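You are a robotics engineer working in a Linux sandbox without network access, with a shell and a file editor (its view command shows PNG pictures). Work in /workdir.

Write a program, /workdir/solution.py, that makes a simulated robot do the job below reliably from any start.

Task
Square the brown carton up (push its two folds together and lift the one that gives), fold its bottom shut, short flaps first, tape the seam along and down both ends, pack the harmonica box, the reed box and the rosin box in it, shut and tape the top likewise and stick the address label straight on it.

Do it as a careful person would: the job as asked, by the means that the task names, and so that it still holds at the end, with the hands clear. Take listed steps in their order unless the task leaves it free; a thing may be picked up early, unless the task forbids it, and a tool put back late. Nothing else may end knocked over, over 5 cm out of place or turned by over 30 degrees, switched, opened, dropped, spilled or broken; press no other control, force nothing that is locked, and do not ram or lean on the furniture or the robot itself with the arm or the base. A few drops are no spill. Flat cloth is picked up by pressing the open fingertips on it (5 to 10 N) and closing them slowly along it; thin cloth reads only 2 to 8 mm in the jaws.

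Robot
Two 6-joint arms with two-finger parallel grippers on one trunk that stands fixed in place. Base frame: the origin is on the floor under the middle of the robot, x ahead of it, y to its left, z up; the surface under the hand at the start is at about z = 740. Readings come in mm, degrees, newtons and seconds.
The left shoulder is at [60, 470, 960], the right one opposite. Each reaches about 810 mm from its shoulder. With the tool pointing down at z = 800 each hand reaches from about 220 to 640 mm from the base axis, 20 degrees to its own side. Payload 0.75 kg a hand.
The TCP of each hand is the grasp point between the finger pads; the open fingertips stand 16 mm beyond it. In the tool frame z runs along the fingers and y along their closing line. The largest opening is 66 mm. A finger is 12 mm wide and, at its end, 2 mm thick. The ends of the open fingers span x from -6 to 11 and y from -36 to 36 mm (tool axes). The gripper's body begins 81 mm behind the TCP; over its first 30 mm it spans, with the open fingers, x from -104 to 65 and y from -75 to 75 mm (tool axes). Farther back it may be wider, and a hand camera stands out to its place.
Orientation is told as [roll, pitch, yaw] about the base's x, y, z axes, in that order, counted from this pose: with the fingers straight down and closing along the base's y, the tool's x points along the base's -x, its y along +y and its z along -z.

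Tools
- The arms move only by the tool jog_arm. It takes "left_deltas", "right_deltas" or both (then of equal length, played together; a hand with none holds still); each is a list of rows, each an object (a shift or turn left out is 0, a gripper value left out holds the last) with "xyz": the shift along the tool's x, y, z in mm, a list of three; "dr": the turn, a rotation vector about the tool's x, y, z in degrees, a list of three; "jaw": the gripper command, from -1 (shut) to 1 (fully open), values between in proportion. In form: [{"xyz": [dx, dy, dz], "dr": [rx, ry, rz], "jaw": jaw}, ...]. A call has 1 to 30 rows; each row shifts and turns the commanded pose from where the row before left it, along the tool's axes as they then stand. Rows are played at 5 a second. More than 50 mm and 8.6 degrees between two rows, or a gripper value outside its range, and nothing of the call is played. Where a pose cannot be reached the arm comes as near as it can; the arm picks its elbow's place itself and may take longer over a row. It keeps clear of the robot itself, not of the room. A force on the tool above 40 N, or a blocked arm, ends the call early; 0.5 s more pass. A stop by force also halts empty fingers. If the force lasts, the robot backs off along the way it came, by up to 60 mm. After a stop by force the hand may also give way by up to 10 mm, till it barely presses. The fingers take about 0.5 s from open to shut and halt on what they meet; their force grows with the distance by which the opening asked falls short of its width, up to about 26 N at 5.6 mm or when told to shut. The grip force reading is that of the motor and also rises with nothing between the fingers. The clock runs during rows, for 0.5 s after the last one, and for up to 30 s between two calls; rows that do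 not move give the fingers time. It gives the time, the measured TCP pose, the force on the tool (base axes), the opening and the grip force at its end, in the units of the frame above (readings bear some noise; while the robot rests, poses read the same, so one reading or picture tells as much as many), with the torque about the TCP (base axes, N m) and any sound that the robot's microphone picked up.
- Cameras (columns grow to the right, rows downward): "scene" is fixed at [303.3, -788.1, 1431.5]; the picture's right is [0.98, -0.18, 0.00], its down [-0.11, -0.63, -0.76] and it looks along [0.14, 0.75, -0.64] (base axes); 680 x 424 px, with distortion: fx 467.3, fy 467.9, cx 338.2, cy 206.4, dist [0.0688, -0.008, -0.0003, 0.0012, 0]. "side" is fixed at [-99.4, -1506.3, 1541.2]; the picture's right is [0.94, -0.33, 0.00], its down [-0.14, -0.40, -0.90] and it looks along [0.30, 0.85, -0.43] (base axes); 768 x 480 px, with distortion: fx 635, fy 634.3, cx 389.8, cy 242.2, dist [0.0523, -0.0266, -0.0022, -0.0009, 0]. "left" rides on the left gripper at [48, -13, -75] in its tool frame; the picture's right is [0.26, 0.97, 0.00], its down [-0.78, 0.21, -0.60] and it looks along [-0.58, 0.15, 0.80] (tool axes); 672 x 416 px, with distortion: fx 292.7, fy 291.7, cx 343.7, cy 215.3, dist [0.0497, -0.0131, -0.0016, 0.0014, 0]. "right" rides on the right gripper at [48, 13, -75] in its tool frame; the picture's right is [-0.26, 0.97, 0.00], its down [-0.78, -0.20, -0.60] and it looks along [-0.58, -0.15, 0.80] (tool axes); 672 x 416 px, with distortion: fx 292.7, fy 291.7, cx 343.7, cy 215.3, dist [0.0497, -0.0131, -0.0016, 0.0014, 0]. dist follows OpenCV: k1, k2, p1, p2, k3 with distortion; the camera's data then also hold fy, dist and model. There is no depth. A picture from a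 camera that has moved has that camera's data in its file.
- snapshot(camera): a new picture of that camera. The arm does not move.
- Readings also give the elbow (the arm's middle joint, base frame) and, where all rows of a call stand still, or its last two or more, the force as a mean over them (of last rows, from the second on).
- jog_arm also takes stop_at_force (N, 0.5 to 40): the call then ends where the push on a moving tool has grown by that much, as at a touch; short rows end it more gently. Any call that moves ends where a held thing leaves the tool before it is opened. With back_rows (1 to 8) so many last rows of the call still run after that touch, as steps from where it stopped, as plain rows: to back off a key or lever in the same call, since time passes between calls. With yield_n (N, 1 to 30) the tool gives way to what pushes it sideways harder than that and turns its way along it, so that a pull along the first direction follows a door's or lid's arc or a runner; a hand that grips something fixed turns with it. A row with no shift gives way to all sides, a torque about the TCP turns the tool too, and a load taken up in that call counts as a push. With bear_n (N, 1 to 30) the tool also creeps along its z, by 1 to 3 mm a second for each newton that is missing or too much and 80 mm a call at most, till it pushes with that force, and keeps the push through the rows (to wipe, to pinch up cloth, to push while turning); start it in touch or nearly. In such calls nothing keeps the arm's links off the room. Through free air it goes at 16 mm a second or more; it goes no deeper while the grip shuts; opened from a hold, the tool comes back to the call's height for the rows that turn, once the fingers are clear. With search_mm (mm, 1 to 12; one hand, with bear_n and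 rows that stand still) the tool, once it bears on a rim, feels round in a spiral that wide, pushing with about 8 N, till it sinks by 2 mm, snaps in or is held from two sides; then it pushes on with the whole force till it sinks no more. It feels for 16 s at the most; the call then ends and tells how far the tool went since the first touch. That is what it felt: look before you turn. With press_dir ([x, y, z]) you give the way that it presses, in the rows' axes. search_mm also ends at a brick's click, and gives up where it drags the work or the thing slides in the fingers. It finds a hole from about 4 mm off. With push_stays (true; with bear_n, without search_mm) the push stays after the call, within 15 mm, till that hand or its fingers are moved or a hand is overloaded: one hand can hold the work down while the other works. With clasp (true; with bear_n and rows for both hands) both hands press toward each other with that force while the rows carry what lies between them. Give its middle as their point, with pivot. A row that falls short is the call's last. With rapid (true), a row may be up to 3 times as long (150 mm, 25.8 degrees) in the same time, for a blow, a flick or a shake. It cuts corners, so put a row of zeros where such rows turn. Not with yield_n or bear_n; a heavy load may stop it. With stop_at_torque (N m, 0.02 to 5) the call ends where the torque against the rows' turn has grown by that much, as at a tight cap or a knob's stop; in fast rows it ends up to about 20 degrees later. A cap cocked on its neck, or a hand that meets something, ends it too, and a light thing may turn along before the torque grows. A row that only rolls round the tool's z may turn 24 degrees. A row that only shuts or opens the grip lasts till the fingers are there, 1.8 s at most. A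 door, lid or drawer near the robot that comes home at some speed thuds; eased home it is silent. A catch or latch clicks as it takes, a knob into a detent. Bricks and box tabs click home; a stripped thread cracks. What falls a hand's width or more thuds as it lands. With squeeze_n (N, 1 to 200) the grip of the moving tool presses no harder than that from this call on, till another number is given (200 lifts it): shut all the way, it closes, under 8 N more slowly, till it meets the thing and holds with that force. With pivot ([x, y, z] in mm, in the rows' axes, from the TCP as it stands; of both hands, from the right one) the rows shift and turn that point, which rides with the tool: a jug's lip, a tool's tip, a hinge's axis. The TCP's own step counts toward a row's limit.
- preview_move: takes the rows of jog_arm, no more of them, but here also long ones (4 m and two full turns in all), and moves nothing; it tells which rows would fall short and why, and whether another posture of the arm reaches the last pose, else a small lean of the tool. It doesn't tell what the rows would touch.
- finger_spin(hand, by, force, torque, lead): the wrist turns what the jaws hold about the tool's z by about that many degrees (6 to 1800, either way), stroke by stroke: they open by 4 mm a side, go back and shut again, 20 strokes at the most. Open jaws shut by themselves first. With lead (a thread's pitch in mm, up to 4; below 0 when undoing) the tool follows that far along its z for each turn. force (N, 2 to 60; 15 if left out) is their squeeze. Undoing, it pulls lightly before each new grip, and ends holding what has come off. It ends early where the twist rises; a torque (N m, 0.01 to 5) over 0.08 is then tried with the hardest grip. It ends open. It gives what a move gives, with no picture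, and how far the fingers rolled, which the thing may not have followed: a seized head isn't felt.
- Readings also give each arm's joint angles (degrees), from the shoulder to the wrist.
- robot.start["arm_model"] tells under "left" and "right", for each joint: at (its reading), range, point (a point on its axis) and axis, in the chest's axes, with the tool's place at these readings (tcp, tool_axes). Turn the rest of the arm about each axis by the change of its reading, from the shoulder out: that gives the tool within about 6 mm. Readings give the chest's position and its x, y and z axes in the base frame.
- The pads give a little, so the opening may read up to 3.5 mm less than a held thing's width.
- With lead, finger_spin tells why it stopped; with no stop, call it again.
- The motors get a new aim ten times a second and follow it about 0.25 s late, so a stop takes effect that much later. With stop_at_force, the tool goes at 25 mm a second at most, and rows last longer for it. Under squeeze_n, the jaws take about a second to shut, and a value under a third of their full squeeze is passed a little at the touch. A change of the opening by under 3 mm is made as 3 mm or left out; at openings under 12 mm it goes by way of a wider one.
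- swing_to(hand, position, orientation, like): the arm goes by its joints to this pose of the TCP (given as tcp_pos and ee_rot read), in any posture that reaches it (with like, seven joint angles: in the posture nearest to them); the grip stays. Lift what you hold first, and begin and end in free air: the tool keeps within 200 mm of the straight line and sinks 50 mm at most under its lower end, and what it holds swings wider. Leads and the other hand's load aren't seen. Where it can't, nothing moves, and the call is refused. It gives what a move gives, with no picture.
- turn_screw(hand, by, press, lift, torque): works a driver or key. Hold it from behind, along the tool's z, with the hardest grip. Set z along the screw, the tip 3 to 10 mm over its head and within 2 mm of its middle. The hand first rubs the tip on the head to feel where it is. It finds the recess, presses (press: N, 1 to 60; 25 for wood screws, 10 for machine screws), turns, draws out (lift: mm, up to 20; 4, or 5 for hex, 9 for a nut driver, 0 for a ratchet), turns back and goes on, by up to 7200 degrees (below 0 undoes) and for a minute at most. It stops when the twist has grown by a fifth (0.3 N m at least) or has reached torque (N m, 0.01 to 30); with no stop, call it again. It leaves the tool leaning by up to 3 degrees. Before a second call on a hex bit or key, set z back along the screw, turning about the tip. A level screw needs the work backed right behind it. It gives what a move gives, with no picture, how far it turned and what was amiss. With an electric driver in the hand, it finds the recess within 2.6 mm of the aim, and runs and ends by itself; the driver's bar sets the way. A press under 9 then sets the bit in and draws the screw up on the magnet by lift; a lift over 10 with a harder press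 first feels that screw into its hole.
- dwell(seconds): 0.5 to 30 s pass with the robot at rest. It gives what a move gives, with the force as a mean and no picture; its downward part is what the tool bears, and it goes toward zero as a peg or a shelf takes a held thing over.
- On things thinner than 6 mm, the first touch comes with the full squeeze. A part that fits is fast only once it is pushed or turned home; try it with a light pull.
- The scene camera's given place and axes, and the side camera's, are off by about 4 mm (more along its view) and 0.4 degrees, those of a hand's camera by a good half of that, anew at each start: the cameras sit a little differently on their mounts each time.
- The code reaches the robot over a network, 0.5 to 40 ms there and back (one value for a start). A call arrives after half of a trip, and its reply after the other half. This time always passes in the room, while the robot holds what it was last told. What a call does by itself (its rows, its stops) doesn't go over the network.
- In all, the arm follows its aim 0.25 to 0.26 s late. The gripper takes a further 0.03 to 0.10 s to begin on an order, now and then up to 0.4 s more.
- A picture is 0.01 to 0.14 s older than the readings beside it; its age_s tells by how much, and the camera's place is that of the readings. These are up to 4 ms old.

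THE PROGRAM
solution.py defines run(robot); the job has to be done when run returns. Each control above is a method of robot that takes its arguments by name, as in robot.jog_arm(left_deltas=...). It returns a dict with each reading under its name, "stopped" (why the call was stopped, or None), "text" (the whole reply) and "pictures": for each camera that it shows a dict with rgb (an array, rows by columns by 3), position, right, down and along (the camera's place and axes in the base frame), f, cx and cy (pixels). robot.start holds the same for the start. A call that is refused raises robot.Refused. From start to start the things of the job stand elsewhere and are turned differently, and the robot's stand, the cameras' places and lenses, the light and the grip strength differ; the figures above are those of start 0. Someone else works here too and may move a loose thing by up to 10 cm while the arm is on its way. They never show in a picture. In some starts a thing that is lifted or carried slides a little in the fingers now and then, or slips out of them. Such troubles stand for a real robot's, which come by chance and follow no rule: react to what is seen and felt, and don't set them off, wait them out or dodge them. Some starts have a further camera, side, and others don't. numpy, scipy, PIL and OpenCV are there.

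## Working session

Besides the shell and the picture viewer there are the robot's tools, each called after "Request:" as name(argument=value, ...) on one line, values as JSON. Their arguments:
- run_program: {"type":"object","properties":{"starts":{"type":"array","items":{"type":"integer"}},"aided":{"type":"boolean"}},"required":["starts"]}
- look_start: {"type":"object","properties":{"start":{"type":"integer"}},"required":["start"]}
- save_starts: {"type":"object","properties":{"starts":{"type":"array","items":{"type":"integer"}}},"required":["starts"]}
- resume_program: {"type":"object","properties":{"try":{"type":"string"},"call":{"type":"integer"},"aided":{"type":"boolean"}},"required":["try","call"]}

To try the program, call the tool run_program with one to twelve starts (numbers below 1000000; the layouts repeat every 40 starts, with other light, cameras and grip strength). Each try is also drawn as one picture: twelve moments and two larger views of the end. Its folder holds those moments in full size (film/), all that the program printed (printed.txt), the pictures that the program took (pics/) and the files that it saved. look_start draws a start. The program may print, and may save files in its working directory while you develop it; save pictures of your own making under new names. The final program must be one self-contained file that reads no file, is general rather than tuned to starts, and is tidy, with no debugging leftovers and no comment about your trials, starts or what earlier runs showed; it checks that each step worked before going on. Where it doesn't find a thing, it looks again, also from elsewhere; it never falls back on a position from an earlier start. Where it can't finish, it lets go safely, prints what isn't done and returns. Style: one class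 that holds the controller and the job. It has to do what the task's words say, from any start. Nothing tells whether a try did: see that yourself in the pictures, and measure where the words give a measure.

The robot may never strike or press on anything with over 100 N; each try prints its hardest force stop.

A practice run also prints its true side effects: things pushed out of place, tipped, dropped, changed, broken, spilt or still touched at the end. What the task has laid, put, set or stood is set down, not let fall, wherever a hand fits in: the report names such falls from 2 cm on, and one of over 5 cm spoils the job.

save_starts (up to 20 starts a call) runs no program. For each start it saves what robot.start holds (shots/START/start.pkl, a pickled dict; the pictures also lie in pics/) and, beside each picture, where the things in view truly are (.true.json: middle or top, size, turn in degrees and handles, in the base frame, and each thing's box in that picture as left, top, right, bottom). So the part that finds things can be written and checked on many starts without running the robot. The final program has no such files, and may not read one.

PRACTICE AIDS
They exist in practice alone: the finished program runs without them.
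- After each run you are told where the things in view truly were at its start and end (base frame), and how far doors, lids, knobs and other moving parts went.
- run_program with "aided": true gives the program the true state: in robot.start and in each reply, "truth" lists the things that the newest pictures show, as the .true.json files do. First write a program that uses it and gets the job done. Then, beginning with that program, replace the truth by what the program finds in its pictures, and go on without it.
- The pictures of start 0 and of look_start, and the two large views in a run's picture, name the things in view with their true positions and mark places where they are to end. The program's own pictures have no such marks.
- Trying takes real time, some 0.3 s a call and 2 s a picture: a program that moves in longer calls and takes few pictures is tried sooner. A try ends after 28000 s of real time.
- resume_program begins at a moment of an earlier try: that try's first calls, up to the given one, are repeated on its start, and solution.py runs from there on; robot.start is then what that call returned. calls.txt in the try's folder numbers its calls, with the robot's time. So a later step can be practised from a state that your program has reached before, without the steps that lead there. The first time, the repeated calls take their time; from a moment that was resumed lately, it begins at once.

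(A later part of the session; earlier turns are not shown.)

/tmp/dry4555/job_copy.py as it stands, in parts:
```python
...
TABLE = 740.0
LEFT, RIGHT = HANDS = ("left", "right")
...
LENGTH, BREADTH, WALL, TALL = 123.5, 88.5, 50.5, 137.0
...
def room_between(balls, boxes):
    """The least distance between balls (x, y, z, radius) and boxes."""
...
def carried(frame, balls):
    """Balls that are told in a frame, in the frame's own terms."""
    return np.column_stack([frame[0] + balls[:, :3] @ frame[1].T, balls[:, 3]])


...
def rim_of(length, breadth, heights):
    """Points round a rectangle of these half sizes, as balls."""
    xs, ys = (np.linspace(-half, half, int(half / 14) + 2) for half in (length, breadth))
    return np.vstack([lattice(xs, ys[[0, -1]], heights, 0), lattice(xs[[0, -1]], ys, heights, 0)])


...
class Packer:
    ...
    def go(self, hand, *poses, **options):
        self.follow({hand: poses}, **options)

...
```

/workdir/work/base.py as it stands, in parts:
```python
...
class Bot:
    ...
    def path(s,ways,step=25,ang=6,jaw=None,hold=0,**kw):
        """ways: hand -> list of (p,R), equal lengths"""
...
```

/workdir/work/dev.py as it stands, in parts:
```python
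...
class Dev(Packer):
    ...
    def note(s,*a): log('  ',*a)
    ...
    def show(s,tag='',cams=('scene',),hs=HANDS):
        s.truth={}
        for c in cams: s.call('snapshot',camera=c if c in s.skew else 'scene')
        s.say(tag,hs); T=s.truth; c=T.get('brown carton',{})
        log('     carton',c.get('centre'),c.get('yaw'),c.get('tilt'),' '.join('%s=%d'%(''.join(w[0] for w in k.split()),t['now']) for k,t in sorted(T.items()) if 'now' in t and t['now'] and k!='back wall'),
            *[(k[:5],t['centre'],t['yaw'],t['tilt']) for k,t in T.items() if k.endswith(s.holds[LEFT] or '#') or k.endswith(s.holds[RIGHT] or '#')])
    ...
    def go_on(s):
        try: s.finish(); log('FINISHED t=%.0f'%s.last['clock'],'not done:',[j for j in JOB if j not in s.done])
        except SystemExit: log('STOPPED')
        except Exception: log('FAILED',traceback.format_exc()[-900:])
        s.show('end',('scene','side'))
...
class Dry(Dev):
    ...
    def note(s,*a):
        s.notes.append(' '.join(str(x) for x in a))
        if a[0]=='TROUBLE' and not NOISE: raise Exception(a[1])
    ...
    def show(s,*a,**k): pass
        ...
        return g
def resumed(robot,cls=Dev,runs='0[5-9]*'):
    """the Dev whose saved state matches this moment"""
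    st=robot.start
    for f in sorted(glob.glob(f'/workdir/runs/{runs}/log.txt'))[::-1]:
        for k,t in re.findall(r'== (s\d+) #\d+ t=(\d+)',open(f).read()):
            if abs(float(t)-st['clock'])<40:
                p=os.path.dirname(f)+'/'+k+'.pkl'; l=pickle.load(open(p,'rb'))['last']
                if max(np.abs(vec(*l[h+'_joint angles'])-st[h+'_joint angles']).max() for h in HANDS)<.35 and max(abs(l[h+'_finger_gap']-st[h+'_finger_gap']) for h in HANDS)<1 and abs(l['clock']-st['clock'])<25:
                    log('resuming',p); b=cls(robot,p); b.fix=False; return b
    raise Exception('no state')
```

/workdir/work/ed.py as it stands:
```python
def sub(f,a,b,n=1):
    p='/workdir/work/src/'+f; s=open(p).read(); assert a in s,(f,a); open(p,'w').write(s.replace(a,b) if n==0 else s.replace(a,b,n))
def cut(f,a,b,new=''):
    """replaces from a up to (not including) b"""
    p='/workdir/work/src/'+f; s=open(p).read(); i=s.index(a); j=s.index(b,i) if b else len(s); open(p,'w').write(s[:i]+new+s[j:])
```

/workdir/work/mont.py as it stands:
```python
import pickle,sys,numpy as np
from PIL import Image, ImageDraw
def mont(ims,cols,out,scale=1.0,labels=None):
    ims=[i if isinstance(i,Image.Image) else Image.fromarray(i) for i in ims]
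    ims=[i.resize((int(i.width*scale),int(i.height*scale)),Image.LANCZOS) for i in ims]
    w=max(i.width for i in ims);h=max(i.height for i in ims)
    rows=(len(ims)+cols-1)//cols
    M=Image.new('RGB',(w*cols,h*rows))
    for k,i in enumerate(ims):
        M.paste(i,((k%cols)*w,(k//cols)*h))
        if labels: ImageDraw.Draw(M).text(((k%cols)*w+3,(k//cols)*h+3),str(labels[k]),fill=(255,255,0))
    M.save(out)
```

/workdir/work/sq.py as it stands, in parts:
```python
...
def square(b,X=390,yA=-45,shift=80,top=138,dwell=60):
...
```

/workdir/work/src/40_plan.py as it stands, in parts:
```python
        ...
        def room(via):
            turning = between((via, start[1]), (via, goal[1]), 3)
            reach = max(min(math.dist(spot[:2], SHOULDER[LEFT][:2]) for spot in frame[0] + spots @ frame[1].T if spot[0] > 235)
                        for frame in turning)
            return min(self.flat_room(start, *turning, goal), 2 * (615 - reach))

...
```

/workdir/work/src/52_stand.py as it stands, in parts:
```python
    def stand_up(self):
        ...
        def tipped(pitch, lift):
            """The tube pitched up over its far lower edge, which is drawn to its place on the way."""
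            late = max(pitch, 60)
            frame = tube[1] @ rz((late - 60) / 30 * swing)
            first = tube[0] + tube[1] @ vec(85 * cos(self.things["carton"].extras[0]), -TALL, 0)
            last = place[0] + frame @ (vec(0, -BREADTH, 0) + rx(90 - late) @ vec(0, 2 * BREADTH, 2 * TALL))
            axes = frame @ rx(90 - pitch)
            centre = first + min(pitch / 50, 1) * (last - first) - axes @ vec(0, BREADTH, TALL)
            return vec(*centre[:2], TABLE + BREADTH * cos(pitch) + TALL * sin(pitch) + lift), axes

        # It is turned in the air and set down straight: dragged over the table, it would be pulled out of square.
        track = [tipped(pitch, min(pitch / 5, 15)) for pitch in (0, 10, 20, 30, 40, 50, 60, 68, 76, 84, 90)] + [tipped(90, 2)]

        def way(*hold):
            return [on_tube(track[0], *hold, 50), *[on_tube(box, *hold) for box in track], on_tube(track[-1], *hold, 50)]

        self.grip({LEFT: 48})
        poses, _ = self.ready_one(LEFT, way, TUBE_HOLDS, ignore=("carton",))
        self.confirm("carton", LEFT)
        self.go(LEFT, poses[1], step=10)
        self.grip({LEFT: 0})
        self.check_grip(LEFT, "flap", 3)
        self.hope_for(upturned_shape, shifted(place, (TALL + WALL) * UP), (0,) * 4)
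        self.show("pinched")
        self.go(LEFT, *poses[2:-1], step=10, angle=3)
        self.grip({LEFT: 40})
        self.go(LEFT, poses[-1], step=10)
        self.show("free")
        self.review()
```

```bash
cd /workdir; cat work/src/30_see.py work/src/60_fold.py; cat work/sec; cat work/ed.py
```

```text
    # ---- Finding things

    def snap(self, camera):
        """Takes a picture. Its colours are divided by the table's, and what the dark arms hide is marked."""
        picture = self.call("snapshot", camera=camera)["pictures"][camera]
        view = SimpleNamespace(camera=camera, told=camera_pose(picture), distortion=picture.get("dist", [0] * 5),
                               focal=vec(picture["f"], picture.get("fy", picture["f"])), centre=vec(picture["cx"], picture["cy"]),
                               read=self.joints(camera) - self.offset[camera] if camera in HANDS else None,
                               rgb=picture["rgb"])
        if camera in self.grey:
            self.balance(view)
        return view

    def balance(self, view):
        view.balanced, view.likeness = cv2.GaussianBlur(view.rgb / self.grey[view.camera], (0, 0), 0.6), {}
        dark = (view.balanced.max(axis=2) < 0.5) & (np.ptp(view.balanced, axis=2) < 0.1)
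        thick = cv2.morphologyEx(dark.astype(np.uint8), cv2.MORPH_OPEN, np.ones((7, 7)))
        view.hidden = cv2.dilate(thick, np.ones((5, 5))).astype(np.float32)

    def learn_grey(self, views):
        """Takes the colour of the table as each camera sees it."""
        for camera in {view.camera for view in views}:
            colours = np.vstack([self.from_above(view, view.rgb, TABLE)[20:70].reshape(-1, 3) for view in views if view.camera == camera])
            colours = colours[colours.min(axis=1) > 60].astype(np.float32)
            least_brown = colours[np.argsort(colours[:, 0] / colours[:, 2])]
            self.grey[camera] = np.median(least_brown[len(colours) // 10:len(colours) // 2], axis=0)
        for view in views:
            self.balance(view)

    def eye(self, view, arm=None, skew=None):
        """Where the camera truly was."""
        camera = view.camera
        skew = self.skew[camera] if skew is None else skew
        pose = placed(view.told, (skew[:3], turn(skew[3:])))
        if camera not in HANDS:
            return pose
        offset, shift = (self.offset[camera], self.shift[camera]) if arm is None else (arm[:6], arm[6:])
        return placed(shifted(forward(camera, view.read + offset), shift), seen_from(forward(camera, view.read), pose))

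    def from_above(self, view, image, height, beyond=0):
        """An image of a view, laid out on the level GRID at a height."""
        points = np.column_stack([GRID.reshape(-1, 2), np.full(GRID.size // 2, height)])
        return sample(image, project(view, self.eye(view), points).reshape(GRID.shape), beyond)

    def search(self, sought, views, within=2000, turns=range(0, 360, 6)):
        """Sets a thing that stands level to the place and turn at which it best shows its colour, and its surroundings don't."""
        solids = sought.shape(*sought.extras)
        lines = np.array([pair for solid in solids for pair in itertools.combinations(0.9 * solid + 0.1 * solid.mean(axis=0), 2)])
        lengths = np.linalg.norm(lines[:, 1] - lines[:, 0], axis=1)
        lines = lines[self.random.choice(len(lines), 100, p=lengths / lengths.sum())]
        corners = np.vstack(solids)
        ring = np.array([corners[np.argmax(corners @ (way + UP / 100))] + 20 * way for way in (rz(a)[0] for a in range(5, 366, 15))])
        along = np.cumsum([0, *np.linalg.norm(np.diff(ring, axis=0), axis=1)])
        around = np.column_stack([np.interp(np.linspace(0, along[-1], 40), along, values) for values in ring.T])
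        points = np.vstack([lines[:, 0] + self.random.random((100, 1)) * (lines[:, 1] - lines[:, 0]), around])
        weights = [1 / len(lines)] * len(lines) + [-0.5 / len(around)] * len(around)
        heights = np.round(points[:, 2] / 15) * 15 + sought.frame[0][2]
        maps = {}
        for height in set(heights):
            sight = [1 - self.from_above(view, view.hidden, height, 1) for view in views]
            shown = [np.clip(1.6 * self.from_above(view, likeness(view, sought.colour), height) - 0.3, 0, 1) for view in views]
            maps[height] = np.sum(np.multiply(sight, shown), axis=0) / (np.sum(sight, axis=0) + 0.3)
        allowed = np.linalg.norm(GRID - sought.frame[0][:2], axis=2) < within
        best = 0, sought.frame
        for axes in (rz(angle) @ sought.frame[1] for angle in turns):
            score = allowed * sum(weight * cv2.warpAffine(maps[height], vec((1, 0, -y), (0, 1, -x)), GRID.shape[1::-1])
                                  for weight, height, (x, y, _) in zip(weights, heights, points @ axes.T / CELL))
            if score.max() > best[0]:
                best = score.max(), (vec(*GRID.reshape(-1, 2)[score.argmax()], sought.frame[0][2]), axes)
        sought.frame = best[1]
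        return best[0]

    def fit(self, things, views, reaches=(14, 10, 7, 4, 3, 3), calibrate=False):
        """Moves things, and if asked the cameras and arms, till the things' outlines lie on the pictures' edges."""
        hands, cameras = (HANDS, sorted(self.grey)) if calibrate else ((), ())
        spreads = [each.spread for each in things] + [ARM_SPREAD for _ in hands] + [SKEW_SPREAD[int(c in HANDS)] for c in cameras]
        splits = np.cumsum([len(s) for s in spreads])[:-1]
        spread = np.concatenate(spreads)
        values = np.concatenate([0 * each.spread for each in things] + [np.append(self.offset[h], self.shift[h]) for h in hands]
                                + [self.skew[c] for c in cameras])
        changes = np.diag(spread)[spread > 0]

        def state(values):
            parts = iter(np.split(values, splits))
            poses = [(placed(each.frame, (v[:3], turn(v[3:6]))), each.extras + v[6:]) for each, v in zip(things, parts)]
            return poses, dict(zip(hands, parts)), dict(zip(cameras, parts))

        def scene(values):
            poses, arms, skews = state(values)
            return ([[frame[0] + solid @ frame[1].T for solid in each.shape(*extras)] for each, (frame, extras) in zip(things, poses)],
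                    [self.eye(view, arms.get(view.camera), skews.get(view.camera)) for view in views])

        def misses(values):
            solids, eyes = scene(values)
            corners = [np.vstack(shape) for shape in solids]
            return np.concatenate([[]] + [((project(views[v], eyes[v], corners[t][i] + share * (corners[t][j] - corners[t][i]))
                                            - pixels) * outward).sum(axis=1) for t, v, i, j, share, pixels, outward in matches])

        for reach in reaches:
            solids, eyes = scene(values)
            matches, counts = [], np.zeros((len(things), 2))
            for (t, each), (v, view) in itertools.product(enumerate(things), enumerate(views)):
                i, j, share = outline(solids[t], eyes[v], 8 / view.focal[0])
                if not len(i):
                    continue
                corners = np.vstack(solids[t])
                pixels, ahead = (project(view, eyes[v], corners[i] + s * (corners[j] - corners[i])) for s in (share, share + 0.01))
                outward = (ahead - pixels)[:, ::-1] * (1, -1) / (np.linalg.norm(ahead - pixels, axis=1, keepdims=True) + 1e-9)
                away, found, in_sight = edges(view, each.colour, pixels, outward, reach)
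                counts[t] += np.sum(found & in_sight & (np.abs(away) < 1.5)), np.sum(in_sight)
                matches.append((t, v, *[a[found] for a in (i, j, share, pixels + away[:, None] * outward, outward)]))
            errors = misses(values)
            slopes = np.column_stack([(misses(values + 1e-3 * change) - errors) * 1e3 for change in changes])
            step = np.zeros(len(changes))
            for soft in (0.3 + reach / 8) * vec(4, 2, 1, 1, 1, 1):
                weighted = slopes.T / (1 + ((errors + slopes @ step) / soft) ** 2)
                step = -np.linalg.solve(weighted @ slopes + np.eye(len(step)), weighted @ errors + values[spread > 0] / spread[spread > 0])
            values = values + step @ changes
        poses, arms, skews = state(values)
        self.debug = matches, misses(values), scene(values)
        for each, pose, (agreeing, in_sight) in zip(things, poses, counts):
            (each.frame, each.extras), each.agreement = pose, agreeing / (in_sight + 5)
        for hand, arm in arms.items():
            self.aimed[hand] = self.aimed[hand] + arm[:6] - self.offset[hand]
            self.offset[hand], self.shift[hand] = arm[:6], arm[6:]
        self.skew.update(skews)

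    # ---- Folding the flaps

    def fold_short(self, over=150):
        """Folds in both short flaps, so far and for so long that they spring back to level."""
        top = self.things["carton"].frame

        def push(hand, tilt, roll, angle, back=0):
            end = SIDE[hand]
            normal = vec(end * cos(angle), 0, sin(angle))
            point = vec(end * 120, 0, -3.5) + 64 * vec(-end * sin(angle), 0, cos(angle)) + (3.5 + back) * normal
            tool = lean(90 + 90 * end, np.interp(angle, (0, 50, 95, 150), (tilt, 42, 42, 8)), roll)
            return placed(top, touching(point, tool, -normal))

        def way(*hold):
            return [shifted(push(*hold, 0, 15), 45 * UP), push(*hold, 0, 12), *[push(*hold, a) for a in np.linspace(0, over, 10)],
                    push(*hold, 120, 5), push(*hold, 95, 10), backed(push(*hold, 90, 30), 70)]

        self.grip({hand: 0 for hand in HANDS})
        ways, _ = self.ready(way, {hand: list(itertools.product((42, 30), (0, 180))) for hand in HANDS}, ignore=("carton",))
        self.confirm("carton")
        for flaps in ((0, 90, 0, 90), (0, 90, 0, 0), (0, 0, 0, 90)):
            self.hope_for(extras=flaps)
        self.follow(part(ways, 1, -3), step=8)
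        for seconds in (4, 8, 16):
            self.settle({hand: ways[hand][-4] for hand in HANDS})
            self.call("dwell", seconds=seconds)
        self.show("dwelt")
        self.follow(part(ways, -3), step=12)
        self.review()

    def fold_long(self, side, angle=80):
        """Takes a long flap by its left edge and turns it in, pressing the carton on the table meanwhile."""
        top, flaps = self.things["carton"].frame, self.things["carton"].extras.copy()
        angles = np.linspace(flaps[1 + side], angle, 9)

        def way(*hold):
            steps = [(angles[0], 55), *[(a, 0) for a in angles], (0.75 * angle, 0), (0.5 * angle, 0), (0.5 * angle, 55)]
            return [on_flap(top, side, a, *hold, back) for a, back in steps]

        self.grip({LEFT: 36})
        poses, _ = self.ready_one(LEFT, way, itertools.product((85, 75), (0, 180)), ignore=("carton",))
        self.confirm("carton")
        self.go(LEFT, poses[1], step=8)
        self.grip({LEFT: 0})
        self.check_grip(LEFT, "flap", 3)
        flaps[1 + side] = 38
        self.hope_for(extras=flaps)
        self.show("pinched")
        forces = np.interp(angles, (0, 20, 45, 80), (8, 9, 5, 2.5))
        self.go(LEFT, *[pressing(LEFT, pose, -force * UP, (0, 0, 0)) for pose, force in zip(poses[1:], forces)], step=6, hold=3)
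        self.show("folded")
        self.go(LEFT, *poses[-3:-1], step=8)
        self.grip({LEFT: 36})
        self.go(LEFT, poses[-1], step=10)
        self.review()

    def hold_shut(self, force=14):
        """Presses the near long flap down with the right hand, then both with the open left fingers astride the seam."""
        top = self.things["carton"].frame

        def helper(tilt, roll, angle, back=0):
            normal = vec(0, -cos(angle), sin(angle))
            point = vec(70, 1.75 - BREADTH, 0) + 58 * vec(0, sin(angle), cos(angle)) + (1.75 + back) * normal
            return placed(top, touching(point, lean(90, tilt, roll), -normal))

        def press(tilt, roll, height):
            return placed(top, tip_at((-75, np.interp(height, (5, 52), (-3, 13)), 2 + height), lean(0, tilt, roll)))

        def way(hand, *hold):
            if hand == LEFT:
                return [press(*hold, 95)] * 6 + [press(*hold, height) for height in (52, 25, 0)]
            return [shifted(helper(*hold, 30, 20), 35 * UP), *[helper(*hold, a) for a in (35, 50, 65, 78, 88, 88, 88, 88)]]

        self.grip({LEFT: OPENING, RIGHT: 0})
        ways, holds = self.ready(way, {LEFT: list(itertools.product((35, 45), (0, 180))),
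                                       RIGHT: list(itertools.product((25, 40), (0, 180)))}, ignore=("carton",))
        self.confirm("carton")
        for angle in (90, 53):
            self.hope_for(extras=(angle, 90, angle, 90))
        self.follow(part(ways, 1, 6), step=8)
        self.settle({RIGHT: ways[RIGHT][5]})
        self.show("near")
        self.things["carton"].extras[0] = 88
        top = self.glance("carton")
        poses = way(LEFT, *holds[LEFT])
        self.go(LEFT, *poses[6:], step=8)
        self.go(LEFT, pressing(LEFT, poses[-1], -force * UP), step=6)
        self.show("both")
        self.nudge(RIGHT, 60 * UP)
        self.things["carton"].extras[:] = 90
        return self.glance("carton")
#!/bin/bash
# sec run start pattern : the log sections whose header matches
awk -v p="$3" '/^== /{on=($0~p)} on' /workdir/runs/$1_start$2/log.txt | grep -v "chosen" | sed 's/brown carton //g' | awk '/^     carton/{sub(/^ +carton/," |"); printf "%s",$0; next}{printf "\n%s",$0}' | sed 's/\.0\([],) ]\)/\1/g; s/  */ /g' | cut -c1-${4:-220}
def sub(f,a,b,n=1):
    p='/workdir/work/src/'+f; s=open(p).read(); assert a in s,(f,a); open(p,'w').write(s.replace(a,b) if n==0 else s.replace(a,b,n))
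def cut(f,a,b,new=''):
    """replaces from a up to (not including) b"""
    p='/workdir/work/src/'+f; s=open(p).read(); i=s.index(a); j=s.index(b,i) if b else len(s); open(p,'w').write(s[:i]+new+s[j:])
```

```bash
cd /workdir; cat work/src_v7/52_stand.py | sed -n 5,25p; grep -n "def rim_of" -A8 work/src/10_geom.py; grep -n "def room_between" -A10 work/src/10_geom.py;  grep -n "def blocks" -A8 work/src/10_geom.py; cat work/src/58_pack.py
```

```text
        swing = turn_between(tube[1], place[1])[2]

        def tipped(pitch, lift):
            """The tube pitched up over its far lower edge, which is drawn to its place on the way."""
            late = max(pitch, 60)
            frame = tube[1] @ rz((late - 60) / 30 * swing)
            first = tube[0] + tube[1] @ vec(85 * cos(self.things["carton"].extras[0]), -TALL, 0)
            last = place[0] + frame @ (vec(0, -BREADTH, 0) + rx(90 - late) @ vec(0, 2 * BREADTH, 2 * TALL))
            axes = frame @ rx(90 - pitch)
            centre = first + min(pitch / 50, 1) * (last - first) - axes @ vec(0, BREADTH, TALL)
            return vec(*centre[:2], TABLE + BREADTH * cos(pitch) + TALL * sin(pitch) + lift), axes

        track = [tipped(*step) for step in zip((0, 10, 20, 30, 40, 50, 60, 68, 76, 84, 90), (0, 2, 3, 4, 6, 8, 8, 5, 4, 3, 0))]

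        def way(*hold):
            return [on_tube(track[0], *hold, 50), *[on_tube(box, *hold) for box in track], on_tube(track[-1], *hold, 50)]

        self.grip({LEFT: 48})
        poses, _ = self.ready_one(LEFT, way, TUBE_HOLDS, ignore=("carton",))
        self.confirm("carton", LEFT)
        self.go(LEFT, poses[1], step=10)
227:def rim_of(length, breadth, heights):
228-    """Points round a rectangle of these half sizes, as balls."""
229-    xs, ys = (np.linspace(-half, half, int(half / 14) + 2) for half in (length, breadth))
230-    return np.vstack([lattice(xs, ys[[0, -1]], heights, 0), lattice(xs[[0, -1]], ys, heights, 0)])
231-
232-
233-# The gripper as balls (x, y, z, radius) in the tool frame.
234-GRIPPER = np.vstack([
235-    lattice((-16, 16), np.linspace(-72, 72, 7), (-77, -96)), lattice((-113, -88, -64), (-20, 20), (-97, -134)),
190:def room_between(balls, boxes):
191-    """The least distance between balls (x, y, z, radius) and boxes."""
192-    if not boxes:
193-        return math.inf
194-    middles, axes, halves = (np.array(parts) for parts in zip(*boxes))
195-    out = np.abs((balls[:, :3] - middles[:, None]) @ axes) - halves[:, None]
196-    return (np.linalg.norm(np.maximum(out, 0), axis=2) + np.minimum(out.max(axis=2), 0) - balls[:, 3]).min()
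197-
198-
199-def carried(frame, balls):
200-    """Balls that are told in a frame, in the frame's own terms."""
185:def blocks(frame, *boxes):
186-    """An obstacle made of boxes (middle, size) that are told in a frame."""
187-    return [(frame[0] + frame[1] @ middle, frame[1], vec(*size) / 2) for middle, size in boxes]
188-
189-
190-def room_between(balls, boxes):
191-    """The least distance between balls (x, y, z, radius) and boxes."""
192-    if not boxes:
193-        return math.inf

    # ---- Moving the small boxes

    def plan_carry(self, name, frame, routes):
        """The best way to take a small box at frame and set it down along one of routes, lists of its poses; or None."""
        _, width, height = self.things[name].extras
        opening = min(OPENING, width + 16)
        for hand in HANDS:
            plans = []
            for tilt, roll in itertools.product((0, 12, -12, 22, -22, 40, -40), (0, 180)):
                grasp = tip_at((0, 0, 8 - height / 2), lean(0, tilt, roll))
                tool = placed(frame, grasp)
                first, path = self.rate(hand, [shifted(tool, 70 * UP), tool], (name,), opening)
                if first > 0:
                    fingers = self.balls(hand, path[1], opening)[:2 * len(FINGER)]
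                    first = min(first, 2 * room_between(fingers, self.obstacles("table", name)) + 12)
                for route in routes if first > 0 else ():
                    second, later = self.rate(hand, [placed(pose, grasp) for pose in route], (name,), width + 10)
                    if second > 0:
                        plans.append(SimpleNamespace(merit=min(first, second) + 0.05 * (first + second), hand=hand, grasp=grasp,
                                                     opening=opening, first=path[0], later=later[0], route=route))
            if plans:
                return max(plans, key=lambda plan: plan.merit)
        return None

    def draw_near(self, name, routes):
        """Drags a small box that no hand can take to a place at which one can."""
        box = self.things[name]
        start, (length, width, height) = box.frame, box.extras
        spots = [vec(x * (length / 2 - 9), y * (width / 2 - 9), height / 2) for x in (0, 1, -1) for y in (0, 1, -1)]
        obstacles = self.obstacles("table", name)
        least = min(room_between(footprint(box, start), obstacles), 5) - 2
        for by in sorted(itertools.product(range(-160, 161, 20), repeat=2), key=lambda by: math.hypot(*by))[1:]:
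            goal = shifted(start, (*by, 0))
            if (goal[0][0] > self.edge + 25 and all(room_between(footprint(box, frame), obstacles) > least for frame in between(start, goal, 8))
                    and all(self.plan_carry(name, frame, routes) for frame in between(start, goal, 4)[2:]) and self.drag_alone(name, goal, spots)):
                return
        raise RuntimeError(f"no hand finds a way to move the {name}")

    def carry(self, name, routes):
        """Takes a small box and sets it down along the best of routes, lists of its poses."""
        self.handled = name
        for _ in range(3):
            plan = self.plan_carry(name, self.things[name].frame, routes)
            if plan:
                break
            self.draw_near(name, routes)
        else:
            raise RuntimeError(f"the {name} doesn't come within reach")
        hand, (length, width, _) = plan.hand, self.things[name].extras
        self.note(name, hand, plan.grasp[1][:, 2], "score %.0f" % plan.merit)
        self.clear_for(hand)
        self.grip({hand: OPENING})
        self.travel(hand, plan.first)
        above = shifted(placed(self.confirm(name, hand), plan.grasp), 28 * UP)
        self.go(hand, above)
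        tool = placed(self.confirm(name, hand), plan.grasp)
        self.grip({hand: plan.opening})
        self.settle({hand: shifted(tool, 28 * UP)})
        self.nudge(hand, -28 * UP, step=8)
        self.grip({hand: 0}, squeeze_n=10)
        self.show("gripped")
        self.take(hand, name, width, plan.grasp, vec(*[(x * (length - width), 0, 0, width / 2) for x in (-0.5, 0, 0.5)]))
        self.go(hand, shifted(tool, 70 * UP), step=10)
        self.travel(hand, plan.later)
        self.set_down(hand, plan.route, width + 8)

    def check_grip(self, hand, name, width):
        if not max(width - 6, 0.6) < self.gap(hand) < width + 4:
            raise RuntimeError(f"the {name} isn't in the {hand} hand")

    def check_hold(self, hand):
        if self.gap(hand) < 12:
            raise RuntimeError(f"the {self.holds[hand]} has slipped from the {hand} hand")

    def take(self, hand, name, width, grasp, balls, weight=0):
        """Checks that a hand holds a thing, which is these balls in its own frame, and from now on counts it as its load."""
        self.check_grip(hand, name, width)
        inside = seen_from(grasp, ORIGIN)
        self.holds[hand], self.grasp[hand], self.load[hand] = name, grasp, carried(inside, balls)
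        self.burden[hand] = weight, inside[0]
        del self.room[name]

    def set_down(self, hand, route, opening):
        """Takes what a hand holds along route, a list of its poses, lets go of it and comes back the same way."""
        name = self.holds[hand]
        poses = [placed(pose, self.grasp[hand]) for pose in route]
        self.check_hold(hand)
        self.settle({hand: poses[0]})
        poses = [shifted(pose, self.goal(hand)[0] - poses[0][0]) for pose in poses]
        self.go(hand, *poses[1:-1], shifted(poses[-1], 10 * UP), step=12)
        self.go(hand, poses[-1], step=4)
        self.check_hold(hand)
        self.show("down")
        self.unload(hand)
        self.go(hand, poses[-1], hold=1)
        self.grip({hand: opening}, squeeze_n=200)
        self.register(name, moved(self.things[name], level(*route[-1][0], yaw_of(route[-1]))))
        self.handled = None
        self.go(hand, *poses[-2::-1], step=12)
        self.grip({hand: OPENING})

    def unload(self, hand):
        self.holds[hand], self.load[hand], self.burden[hand] = None, np.zeros((0, 4)), (0, np.zeros(3))

    def pack(self, name):
        """Sets a box into the carton: the two long ones side by side in its middle, the small one on them."""
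        top = self.things["carton"].frame
        side = {"reed box": 1, "harmonica box": -1, "rosin box": 0}[name]
        floor = -95 if side else max(self.things[other].extras[2] for other in ITEMS if other != name) - 96
        _, width, height = self.things[name].extras
        rest = floor + width / 2 * sin(15 * abs(side)) + height / 2 * cos(15 * side)
        steps = [(0, 135, 0), (0, 20, 0), (0, rest + 35, 0), (28, rest + 27, 15), (28, rest, 15)]
        self.room["carton"] = blocks(top, *[((s * (LENGTH - 2), 0, -8), (4, 2 * BREADTH, 188)) for s in (1, -1)],
                                     *[((0, s * (BREADTH - 2), -8), (2 * LENGTH, 4, 188)) for s in (1, -1)])
        self.carry(name, [[placed(top, (vec(0, y * side, z), rx(roll * side) @ rz(about))) for y, z, roll in steps] for about in (0, 180)])
        self.register("carton", self.things["carton"])
        self.handled = name
        if not self.is_packed(name):
            raise RuntimeError(f"the {name} isn't in the carton")
        self.handled = None

    def is_packed(self, name):
        """Looks into the open carton, and tells whether a small box is in it."""
        top = self.things["carton"].frame
        self.clear_for(LEFT)
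        view = self.look(LEFT, top[0] - 75 * UP, itertools.product((yaw_of(top), yaw_of(top) + 180), (0, 8), (350, 400)))
        points = carried(top, lattice(range(-110, 111, 5), range(-75, 76, 5), (-65,)))[:, :3]
        shown = sample(likeness(view, ITEM_COLOURS[name]), project(view, self.eye(view), points)[None]) > 0.3
        self.note("inside", name, 25 * shown.sum())
        if 25 * shown.sum() < 700:
            return False
        self.room.pop(name, None)
        self.done.add(f"pack the {name}")
        return True
```

```bash
cd /workdir; for s in 10 12; do work/sec 074 $s "stand the" 200 | head -20; done; grep -n "stand the" runs/074_start1[02]/log.txt
```

```text
== s8 #300 t=586 21:05 stand the carton up
 case25/3 carton tube_s (344,-351,-87) [94.2] err [-1.2 -0.4 0.1] [0.] a0.81 tilt 0 
pinched #309 L p[ 211 -198 920] e[ 1 -1 2] F[-1 9 2] g2.5 R p[ 149 -349 1147] e[-2 -2 2] F[ 0 0 -2] g66.1 | [337, -265, 743] -87 1 bbf=0 btf=0 fbf=0 ftf=1 lbf=0 lw=94 rw=94
free #314 L p[ 365 4 1041] e[-2 -4 -2] F[ 6 -7 1] g39.5 R p[ 149 -349 1148] e[-2 -2 3] F[ 1 0 -1] g66.1 | [321, -138, 862] -48 64 bbf=-8 btf=-1 fbf=0 ftf=1 lbf=0 ltf=-1 lw=88 rw=88
 case26/4 carton NOT FOUND
 case27/8 carton NOT FOUND
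 case28/12 carton NOT FOUND
 TROUBLE the carton isn't found

== s7 #187 t=394 21:02 stand the carton up
 case12/3 carton tube_s (387,-355,-96) [94.2] err [3.1 4.4 0.3] [-0.] a0.68 tilt 0 
pinched #196 L p[ 283 -180 917] e[ 3 -1 0] F[-2 10 3] g2.6 R p[ 189 -338 1147] e[-1 -3 3] F[ 0 1 -1] g66 | [395, -269, 742] -95 1 bbf=0 ftf=0 lw=94 rw=94
free #201 L p[ 419 20 1041] e[ 3 1 -7] F[ 5 -6 0] g39.6 R p[ 189 -337 1148] e[-2 -2 3] F[0 0 0] g66 | [341, -162, 876] -47 90 bbf=-1 ftf=1 lw=86 rw=86
 case13/4 carton NOT FOUND
 case14/8 carton NOT FOUND
 case15/12 carton NOT FOUND
 TROUBLE the carton isn't found
runs/074_start10/log.txt:112:== s8 #300 t=586 21:05 stand the carton up
runs/074_start12/log.txt:68:== s7 #187 t=394 21:02 stand the carton up
```

```bash
cd /workdir; cp -r work/src work/src_v8; python3 - <<'E'
import sys; sys.path.insert(0,'work')
from ed import *
cut('52_stand.py','        # It is turned in the air','        def way(*hold)','''        def clears(track):
            rim = rim_of(LENGTH, BREADTH, (-TALL, -WALL))
            return all(room_between(carried(box, rim), self.room["label"]) > 15 for box in track[3:])

        # It is turned in the air and set down straight: dragged over the table, it would be pulled out of square.
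        tracks = [[tipped(pitch, lift * min(pitch / 60, 1)) for pitch in (0, 10, 20, 30, 40, 50, 60, 68, 76, 84, 90)] for lift in (35, 55, 75, 95)]
        track = [*next(filter(clears, tracks), tracks[-1]), tipped(90, 2)]
        self.note("lift", track[-2][0][2] - TABLE - TALL)

''')
sub('52_stand.py','''        self.go(LEFT, *poses[2:-1], step=10, angle=3)
''','''        self.go(LEFT, *poses[2:8], step=10, angle=3)
        self.show("p60")
        self.go(LEFT, *poses[8:-2], step=10, angle=3)
        self.show("hung")
        self.go(LEFT, poses[-2], step=10)
        self.show("down")
''')
sub('dev.py'[0:0]+'52_stand.py','self.show("free")','self.show("free")')
E
sed -i "s/runs='0\[5-9\]\*'/runs='[01][0-9][0-9]_*'/" work/dev.py
cat > solution.py <<'E'
import sys; sys.path.insert(0,'/workdir/work')
from dev import *
def run(robot):
    b=resumed(robot); b.stop_at='fold the far'; b.go_on()
E
grep -n "== s" runs/074_start12/log.txt | head -8; sed -n 185,190p runs/074_start12/calls.txt | cut -c1-150
```

```text
1:== s1 #0 t=0 20:55 look the table over
9:== s2 #41 t=108 20:57 put the reed box aside
17:== s3 #69 t=158 20:58 put the harmonica box aside
25:== s4 #95 t=186 20:58 put the rosin box aside
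33:== s5 #120 t=215 20:59 slide the flat carton clear
41:== s6 #138 t=242 20:59 square the carton
68:== s7 #187 t=394 21:02 stand the carton up
85:== s8 #220 t=454 21:03 recover
185 394.3 s snapshot
186 394.4 s snapshot
187 394.4 s snapshot
188 396.5 s jog_arm
189 403.1 s jog_arm
190 404.6 s jog_arm
```

Request:
resume_program(try="074_start12", call=187, aided=true)

```text
start 12: the program ran to its end; ended at 967 s after 313 calls; force stops 0; side effects: none; picture: runs/075_start12/film.png
truly, at the start (base frame, mm): brown carton middle [490.0, -165.0, 742.0], turned -90.0 degrees; harmonica box middle [390.0, 198.0, 755.0], turned 37.0 degrees; brown carton inside top [445.0, -165.0, 828.0], turned -90.0 degrees; reed box middle [483.0, 76.0, 753.0], turned 9.0 degrees; rosin box middle [496.0, 236.0, 754.0], turned 71.0 degrees; address label middle [620.0, 70.0, 815.0], turned -90.0 degrees; brown carton left bottom flap middle [400.0, -130.0, 749.0], turned to 0.0 degrees (shut 90.0, open 0.0); brown carton front bottom flap middle [396.0, -165.0, 742.0], turned to 0.0 degrees (shut 90.0, open 0.0); brown carton left wall middle [490.0, -130.0, 749.0], turned to 2.0 degrees (shut 90.0, open 0.0); brown carton back bottom flap middle [396.0, -335.0, 752.0], turned to 0.0 degrees (shut 90.0, open 0.0); brown carton right bottom flap middle [400.0, -370.0, 745.0], turned to -0.0 degrees (shut 90.0, open 0.0); brown carton back wall middle [490.0, -335.0, 752.0], turned to 178.0 degrees (shut 90.0, open 0.0); brown carton left top flap middle [580.0, -130.0, 749.0], turned to 0.0 degrees (shut 90.0, open 0.0); brown carton front top flap middle [584.0, -165.0, 742.0], turned to 0.0 degrees (shut 90.0, open 0.0); label feeder middle [646.0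, 70.0, 777.0], turned -90.0 degrees; brown carton right wall middle [490.0, -370.0, 745.0], turned to 2.0 degrees (shut 90.0, open 0.0)
truly, at the end (base frame, mm): brown carton middle [340.0, -165.0, 876.0], turned -47.0 degrees; harmonica box middle [487.0, 339.0, 755.0], turned 0.0 degrees; brown carton inside top [404.0, -106.0, 921.0], turned -47.0 degrees; reed box middle [359.0, 336.0, 753.0], turned -180.0 degrees; address label middle [620.0, 70.0, 815.0], turned -90.0 degrees; brown carton right bottom flap middle [493.0, -204.0, 966.0], turned to 0.0 degrees (shut 90.0, open 0.0); brown carton front bottom flap middle [340.0, -165.0, 970.0], turned to 0.0 degrees (shut 90.0, open 0.0); brown carton right wall middle [493.0, -204.0, 876.0], turned to 82.7 degrees (shut 90.0, open 0.0); blue tape gun middle [514.0, -586.0, 769.0], turned 10.0 degrees; brown carton right top flap middle [493.0, -204.0, 787.0], turned to 0.0 degrees (shut 90.0, open 0.0); brown carton front top flap middle [341.0, -165.0, 783.0], turned to 1.2 degrees (shut 90.0, open 0.0)
truly, parts that move: brown carton left bottom flap turns from 90 (shut) to 0 (open) degrees: 0 at the start, 0 to 0 on the way, -0 at the end; brown carton front bottom flap turns from 90 (shut) to 0 (open) degrees: 0 at the start, 0 to 0 on the way, 0 at the end; brown carton left wall turns from 90 (shut) to 0 (open) degrees: 2 at the start, 2 to 135 on the way, 82.7 at the end; brown carton back bottom flap turns from 90 (shut) to 0 (open) degrees: 0 at the start, -2.5 to 3 on the way, 1.2 at the end; brown carton right bottom flap turns from 90 (shut) to 0 (open) degrees: -0 at the start, -0 to -0 on the way, 0 at the end; brown carton back wall turns from 90 (shut) to 0 (open) degrees: 178 at the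 start, 45 to 178 on the way, 97.3 at the end; brown carton left top flap turns from 90 (shut) to 0 (open) degrees: 0 at the start, 0 to 0 on the way, -0 at the end; brown carton front top flap turns from 90 (shut) to 0 (open) degrees: 0 at the start, 0 to 1.3 on the way, 1.2 at the end
Couldn't fold the short bottom flaps: there is no room or reach for the next move.
Couldn't move the carton for folding its bottom: the carton isn't found.
Couldn't move the carton for folding its bottom: the carton isn't found.
Couldn't recover: the carton isn't found.
Couldn't recover: the carton isn't found.
Couldn't recover: the carton isn't found.
Couldn't recover: the carton isn't found.
Couldn't recover: the carton isn't found.
Couldn't recover: the carton isn't found.
Couldn't recover: the carton isn't found.
Couldn't recover: the carton isn't found.
Couldn't recover: the carton isn't found.
Couldn't recover: the carton isn't found.
Giving up, as it didn't manage to recover. Not done: fold the short bottom flaps, tape the bottom, turn the carton over, pack the reed box, pack the harmonica box, pack the rosin box, fold the short top flaps, tape the top, lay the label on, press the label down.
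```

```bash
cd /workdir; work/sec 075 12 "stand the|fold the short|move the carton" 210 | head -40
```

```text
== s9 #187 t=394 21:37 stand the carton up
 lift 35.0
 case12/3 carton tube_s (387,-355,-96) [94.2] err [3. 4.4 0.3] [-0.] a0.67 tilt 0 
pinched #196 L p[ 282 -181 917] e[ 2 -2 0] F[-1 7 2] g2.6 R p[ 189 -338 1147] e[-1 -2 3] F[ 1 2 -1] g66 | [395, -269, 742] -95 0 bbf=0 ftf=0 lw=93 rw=93
p60 #198 L p[ 353 -38 1089] e[-2 -1 -2] F[-5 8 -5] g2.6 R p[ 189 -338 1148] e[-2 -2 3] F[0 0 0] g66 | [251, -94, 894] -96 61 bbf=-1 ftf=1 lw=91 rw=91
hung #200 L p[ 431 -3 1029] e[-1 -2 -9] F[ 10 -11 1] g2.6 R p[ 189 -338 1148] e[-2 -2 3] F[2 0 0] g66 | [343, -168, 897] -47 88 bbf=-2 ftf=1 lw=90 rw=90
down #202 L p[ 433 -2 1003] e[ 1 -1 -2] F[ 8 -8 2] g2.6 R p[ 189 -338 1148] e[-2 -2 3] F[ 0 1 -1] g66 | [343, -167, 877] -47 90 bbf=-1 ftf=1 lw=88 rw=88
free #205 L p[ 417 18 1043] e[ 1 0 -6] F[ 7 -8 2] g39.6 R p[ 189 -338 1148] e[-2 -2 3] F[1 0 0] g66 | [342, -166, 876] -47 90 bbf=-1 ftf=1 lw=88 rw=88
 case13/4 carton upturn (405,-107,-47) [ 0. 0. -1.4 -0. ] err [ 4.1 1.7 -0.2] [-1. 3. 4. -0.] a0.58 tilt 90 
== s10 #212 t=428 21:37 fold the short bottom flaps
 WHY left (42, 0) ['q4 -23..-1 q5 33..80 q6 13..34 q3>40 q2<52 shelf 80 first 28', 'jump']
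 WHY left (30, 0) ['q4 -19..-1 q5 33..80 q6 13..27 q3>40 q2<52 shelf 80 first 29', 'jump']
 WHY left (42, 180) ['q4 -23..-1 q5 32..78 q6 -166..-145 q3>42 q2<50 shelf 80 first 28', 'jump']
 WHY right (42, 0) unreach [(0, 611)]
 WHY right (42, 180) unreach [(0, 611)]
 WHY right (30, 0) unreach [(0, 608)]
 TROUBLE there is no room or reach for the next move
== s12 #224 t=442 21:37 move the carton for folding its bottom
 case15/2 carton upturn (405,-107,-47) [ 0. 0. -1.4 -0. ] err [ 4.9 2.7 -1.2] [-3. -1. 1. -1.] a0.51 tilt 90 
towed #232 L p[ 428 -5 1003] e[0 0 1] F[-8 9 -4] g2.6 R p[ 231 -221 1193] e[-1 0 0] F[3 2 3] g65.6 | [341, -168, 877] -47 90 bbf=1 ftf=1 lw=86 rw=86
 case16/4 carton NOT FOUND
 case17/8 carton NOT FOUND
 case18/12 carton NOT FOUND
 TROUBLE the carton isn't found
== s14 #262 t=506 21:38 move the carton for folding its bottom
 case20/2 carton NOT FOUND
towed #272 L p[427 -6 999] e[ 4 3 -2] F[ 8 -8 5] g2.6 R p[ 174 -257 1140] e[-1 -4 1] F[1 2 2] g65.6 | [341, -166, 876] -47 90 bbf=3 btf=0 ftf=1 lw=82 rw=82
 case21/4 carton NOT FOUND
 case22/8 carton NOT FOUND
 case23/12 carton NOT FOUND
 TROUBLE the carton isn't found
```

```bash
cd /workdir; grep SURVEY runs/074_start12/log.txt | cut -c1-200; cat work/case.py | head -60; cat work/pic.py | head -30
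```

```text
SURVEY t=108 edge 304.0 448.0 off [ 1.2  0.  -0.4 -3.2 -2.5 -1.4] [-1.7 -0.5 -0.5  5.9  1.2 -1.4] real 142
from dry import *
from mont import mont
from PIL import Image
def load(run,start,k):
    d=f'/workdir/runs/{run}_start{start}'; c=pickle.load(open(d+'/case%03d.pkl'%k,'rb')); b=Packer(FakeRobot(start%40)); b.__dict__.update(c['cal']); V=[]
    for v in c['views']:
        v=SimpleNamespace(**v)
        snaps=[int(l.split()[0]) for l in open(d+'/calls.txt') if 'snapshot' in l]; pics=[f for f in sorted(glob.glob(d+'/pics/*.png'),key=lambda f:int(f.split('/')[-1].split('_')[0])) if '/000_' not in f]
        k0=min(range(len(snaps)),key=lambda k:abs(snaps[k]-v.n))-(len(snaps)-len(pics))
        for f in [pics[k] for k in sorted(range(len(pics)),key=lambda k:abs(k-k0)) if v.camera in pics[k]]:
            v.rgb=np.array(Image.open(f).convert('RGB'))
            if not hasattr(v,'sum') or v.sum==int(v.rgb.sum()): break
        b.balance(v); V.append(v)
    G=[]
    for g in c['guesses']:
        G.append(thing(globals()[g['shape']],g['colour'],g['frame'],g['extras'],*([c['spread']] if 'spread' in c else [])))
    return b,V,G,c
def draw(b,V,scale=1,cols=2,out='/workdir/work/c1.png',crop=0,like=None):
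    matches,_,(solids,eyes)=b.debug; ims=[]
    for k in range(len(V)):
        im=V[k].balanced*150 if not like else np.dstack([likeness(V[k],like)*200]*3)
        im=cv2.resize(np.clip(im,0,255).astype(np.uint8),None,fx=2,fy=2); 
        im[cv2.resize(V[k].hidden,None,fx=2,fy=2)>0,2]+=40
        for s in solids:
            i,j,sh=outline(s,eyes[k],4/V[k].focal[0]); C=np.vstack(s)
            if len(i):
                for u in project(V[k],eyes[k],C[i]+sh*(C[j]-C[i])): cv2.circle(im,tuple(np.clip(2*u+.5,-99,9999).round().astype(int).tolist()),0,(0,255,0),-1)
        for t,v,i,j,sh,px,o in matches:
            if v==k:
                for u in px: cv2.circle(im,tuple((2*u+.5).round().astype(int).tolist()),1,(255,0,255),-1)
        if crop:
            u=np.clip(2*project(V[k],eyes[k],np.vstack(solids[0]).mean(0)[None])[0],crop,np.array(im.shape[1::-1])-crop).astype(int); im=im[u[1]-crop:u[1]+crop,u[0]-crop:u[0]+crop]
        ims.append(im)
    mont(ims,cols,out,scale/2)
if __name__=='__main__':
    b,V,G,c=load(sys.argv[1],int(sys.argv[2]),int(sys.argv[3])); g=G[0]; tf=true_frame(c['truth'],c['name'],g); print(fr(g.frame),g.extras,tf and (fr(tf[0]),tf[1]))
    b.fit([g],V); print(fr(g.frame),g.extras,g.agreement); draw(b,V,float(sys.argv[4]),len(V) if len(V)<4 else 2,crop=int(sys.argv[5]))
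import sys,glob,os;sys.path.insert(0,'/workdir/work')
from mont import *
def pics(run,start):
    d=f'/workdir/runs/{run}_start{start}'
    snaps=[int(l.split()[0]) for l in open(d+'/calls.txt') if 'snapshot' in l]
    P=[f for f in sorted(glob.glob(d+'/pics/*.png'),key=lambda f:int(f.split('/')[-1].split('_')[0])) if '/000_' not in f]
    return dict(zip(snaps[len(snaps)-len(P):],P)) if len(P)<=len(snaps) else dict(zip(snaps,P[len(P)-len(snaps):]))
def get(run,start,n,cam):
    P=pics(run,start); return P[max(k for k in P if k<=n and cam in os.path.basename(P[k]))]
if __name__=='__main__':
    # pic.py cols scale crop|- run:start:call:cam ...
    I=[];N=[]
    for a in sys.argv[4:]:
        run,start,ns,cam=a.split(':')[:4]
        for n in ns.split(','):
            i=Image.open(get(run,start,int(n),cam)).convert('RGB'); crop=(a.split(':')+[sys.argv[3]])[4]
            I.append(i if crop=='-' else i.crop([int(v) for v in crop.split(',')])); N.append(f'{start}:{n}')
    mont(I,int(sys.argv[1]),'/workdir/work/c1.png',float(sys.argv[2]),N)
```

```bash
cd /workdir/work; python3 case.py 075 12 16 0.7 330
```

```text
(414,-113,-47) [-3.4 -0.6  0.  -1.4] ('(404,-108,-47)', (0.0, 0.0, 1.0, -0.0))
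(408,-106,-48) [-0.3  0.8  5.6  1.8] 0.4492753623188406
```

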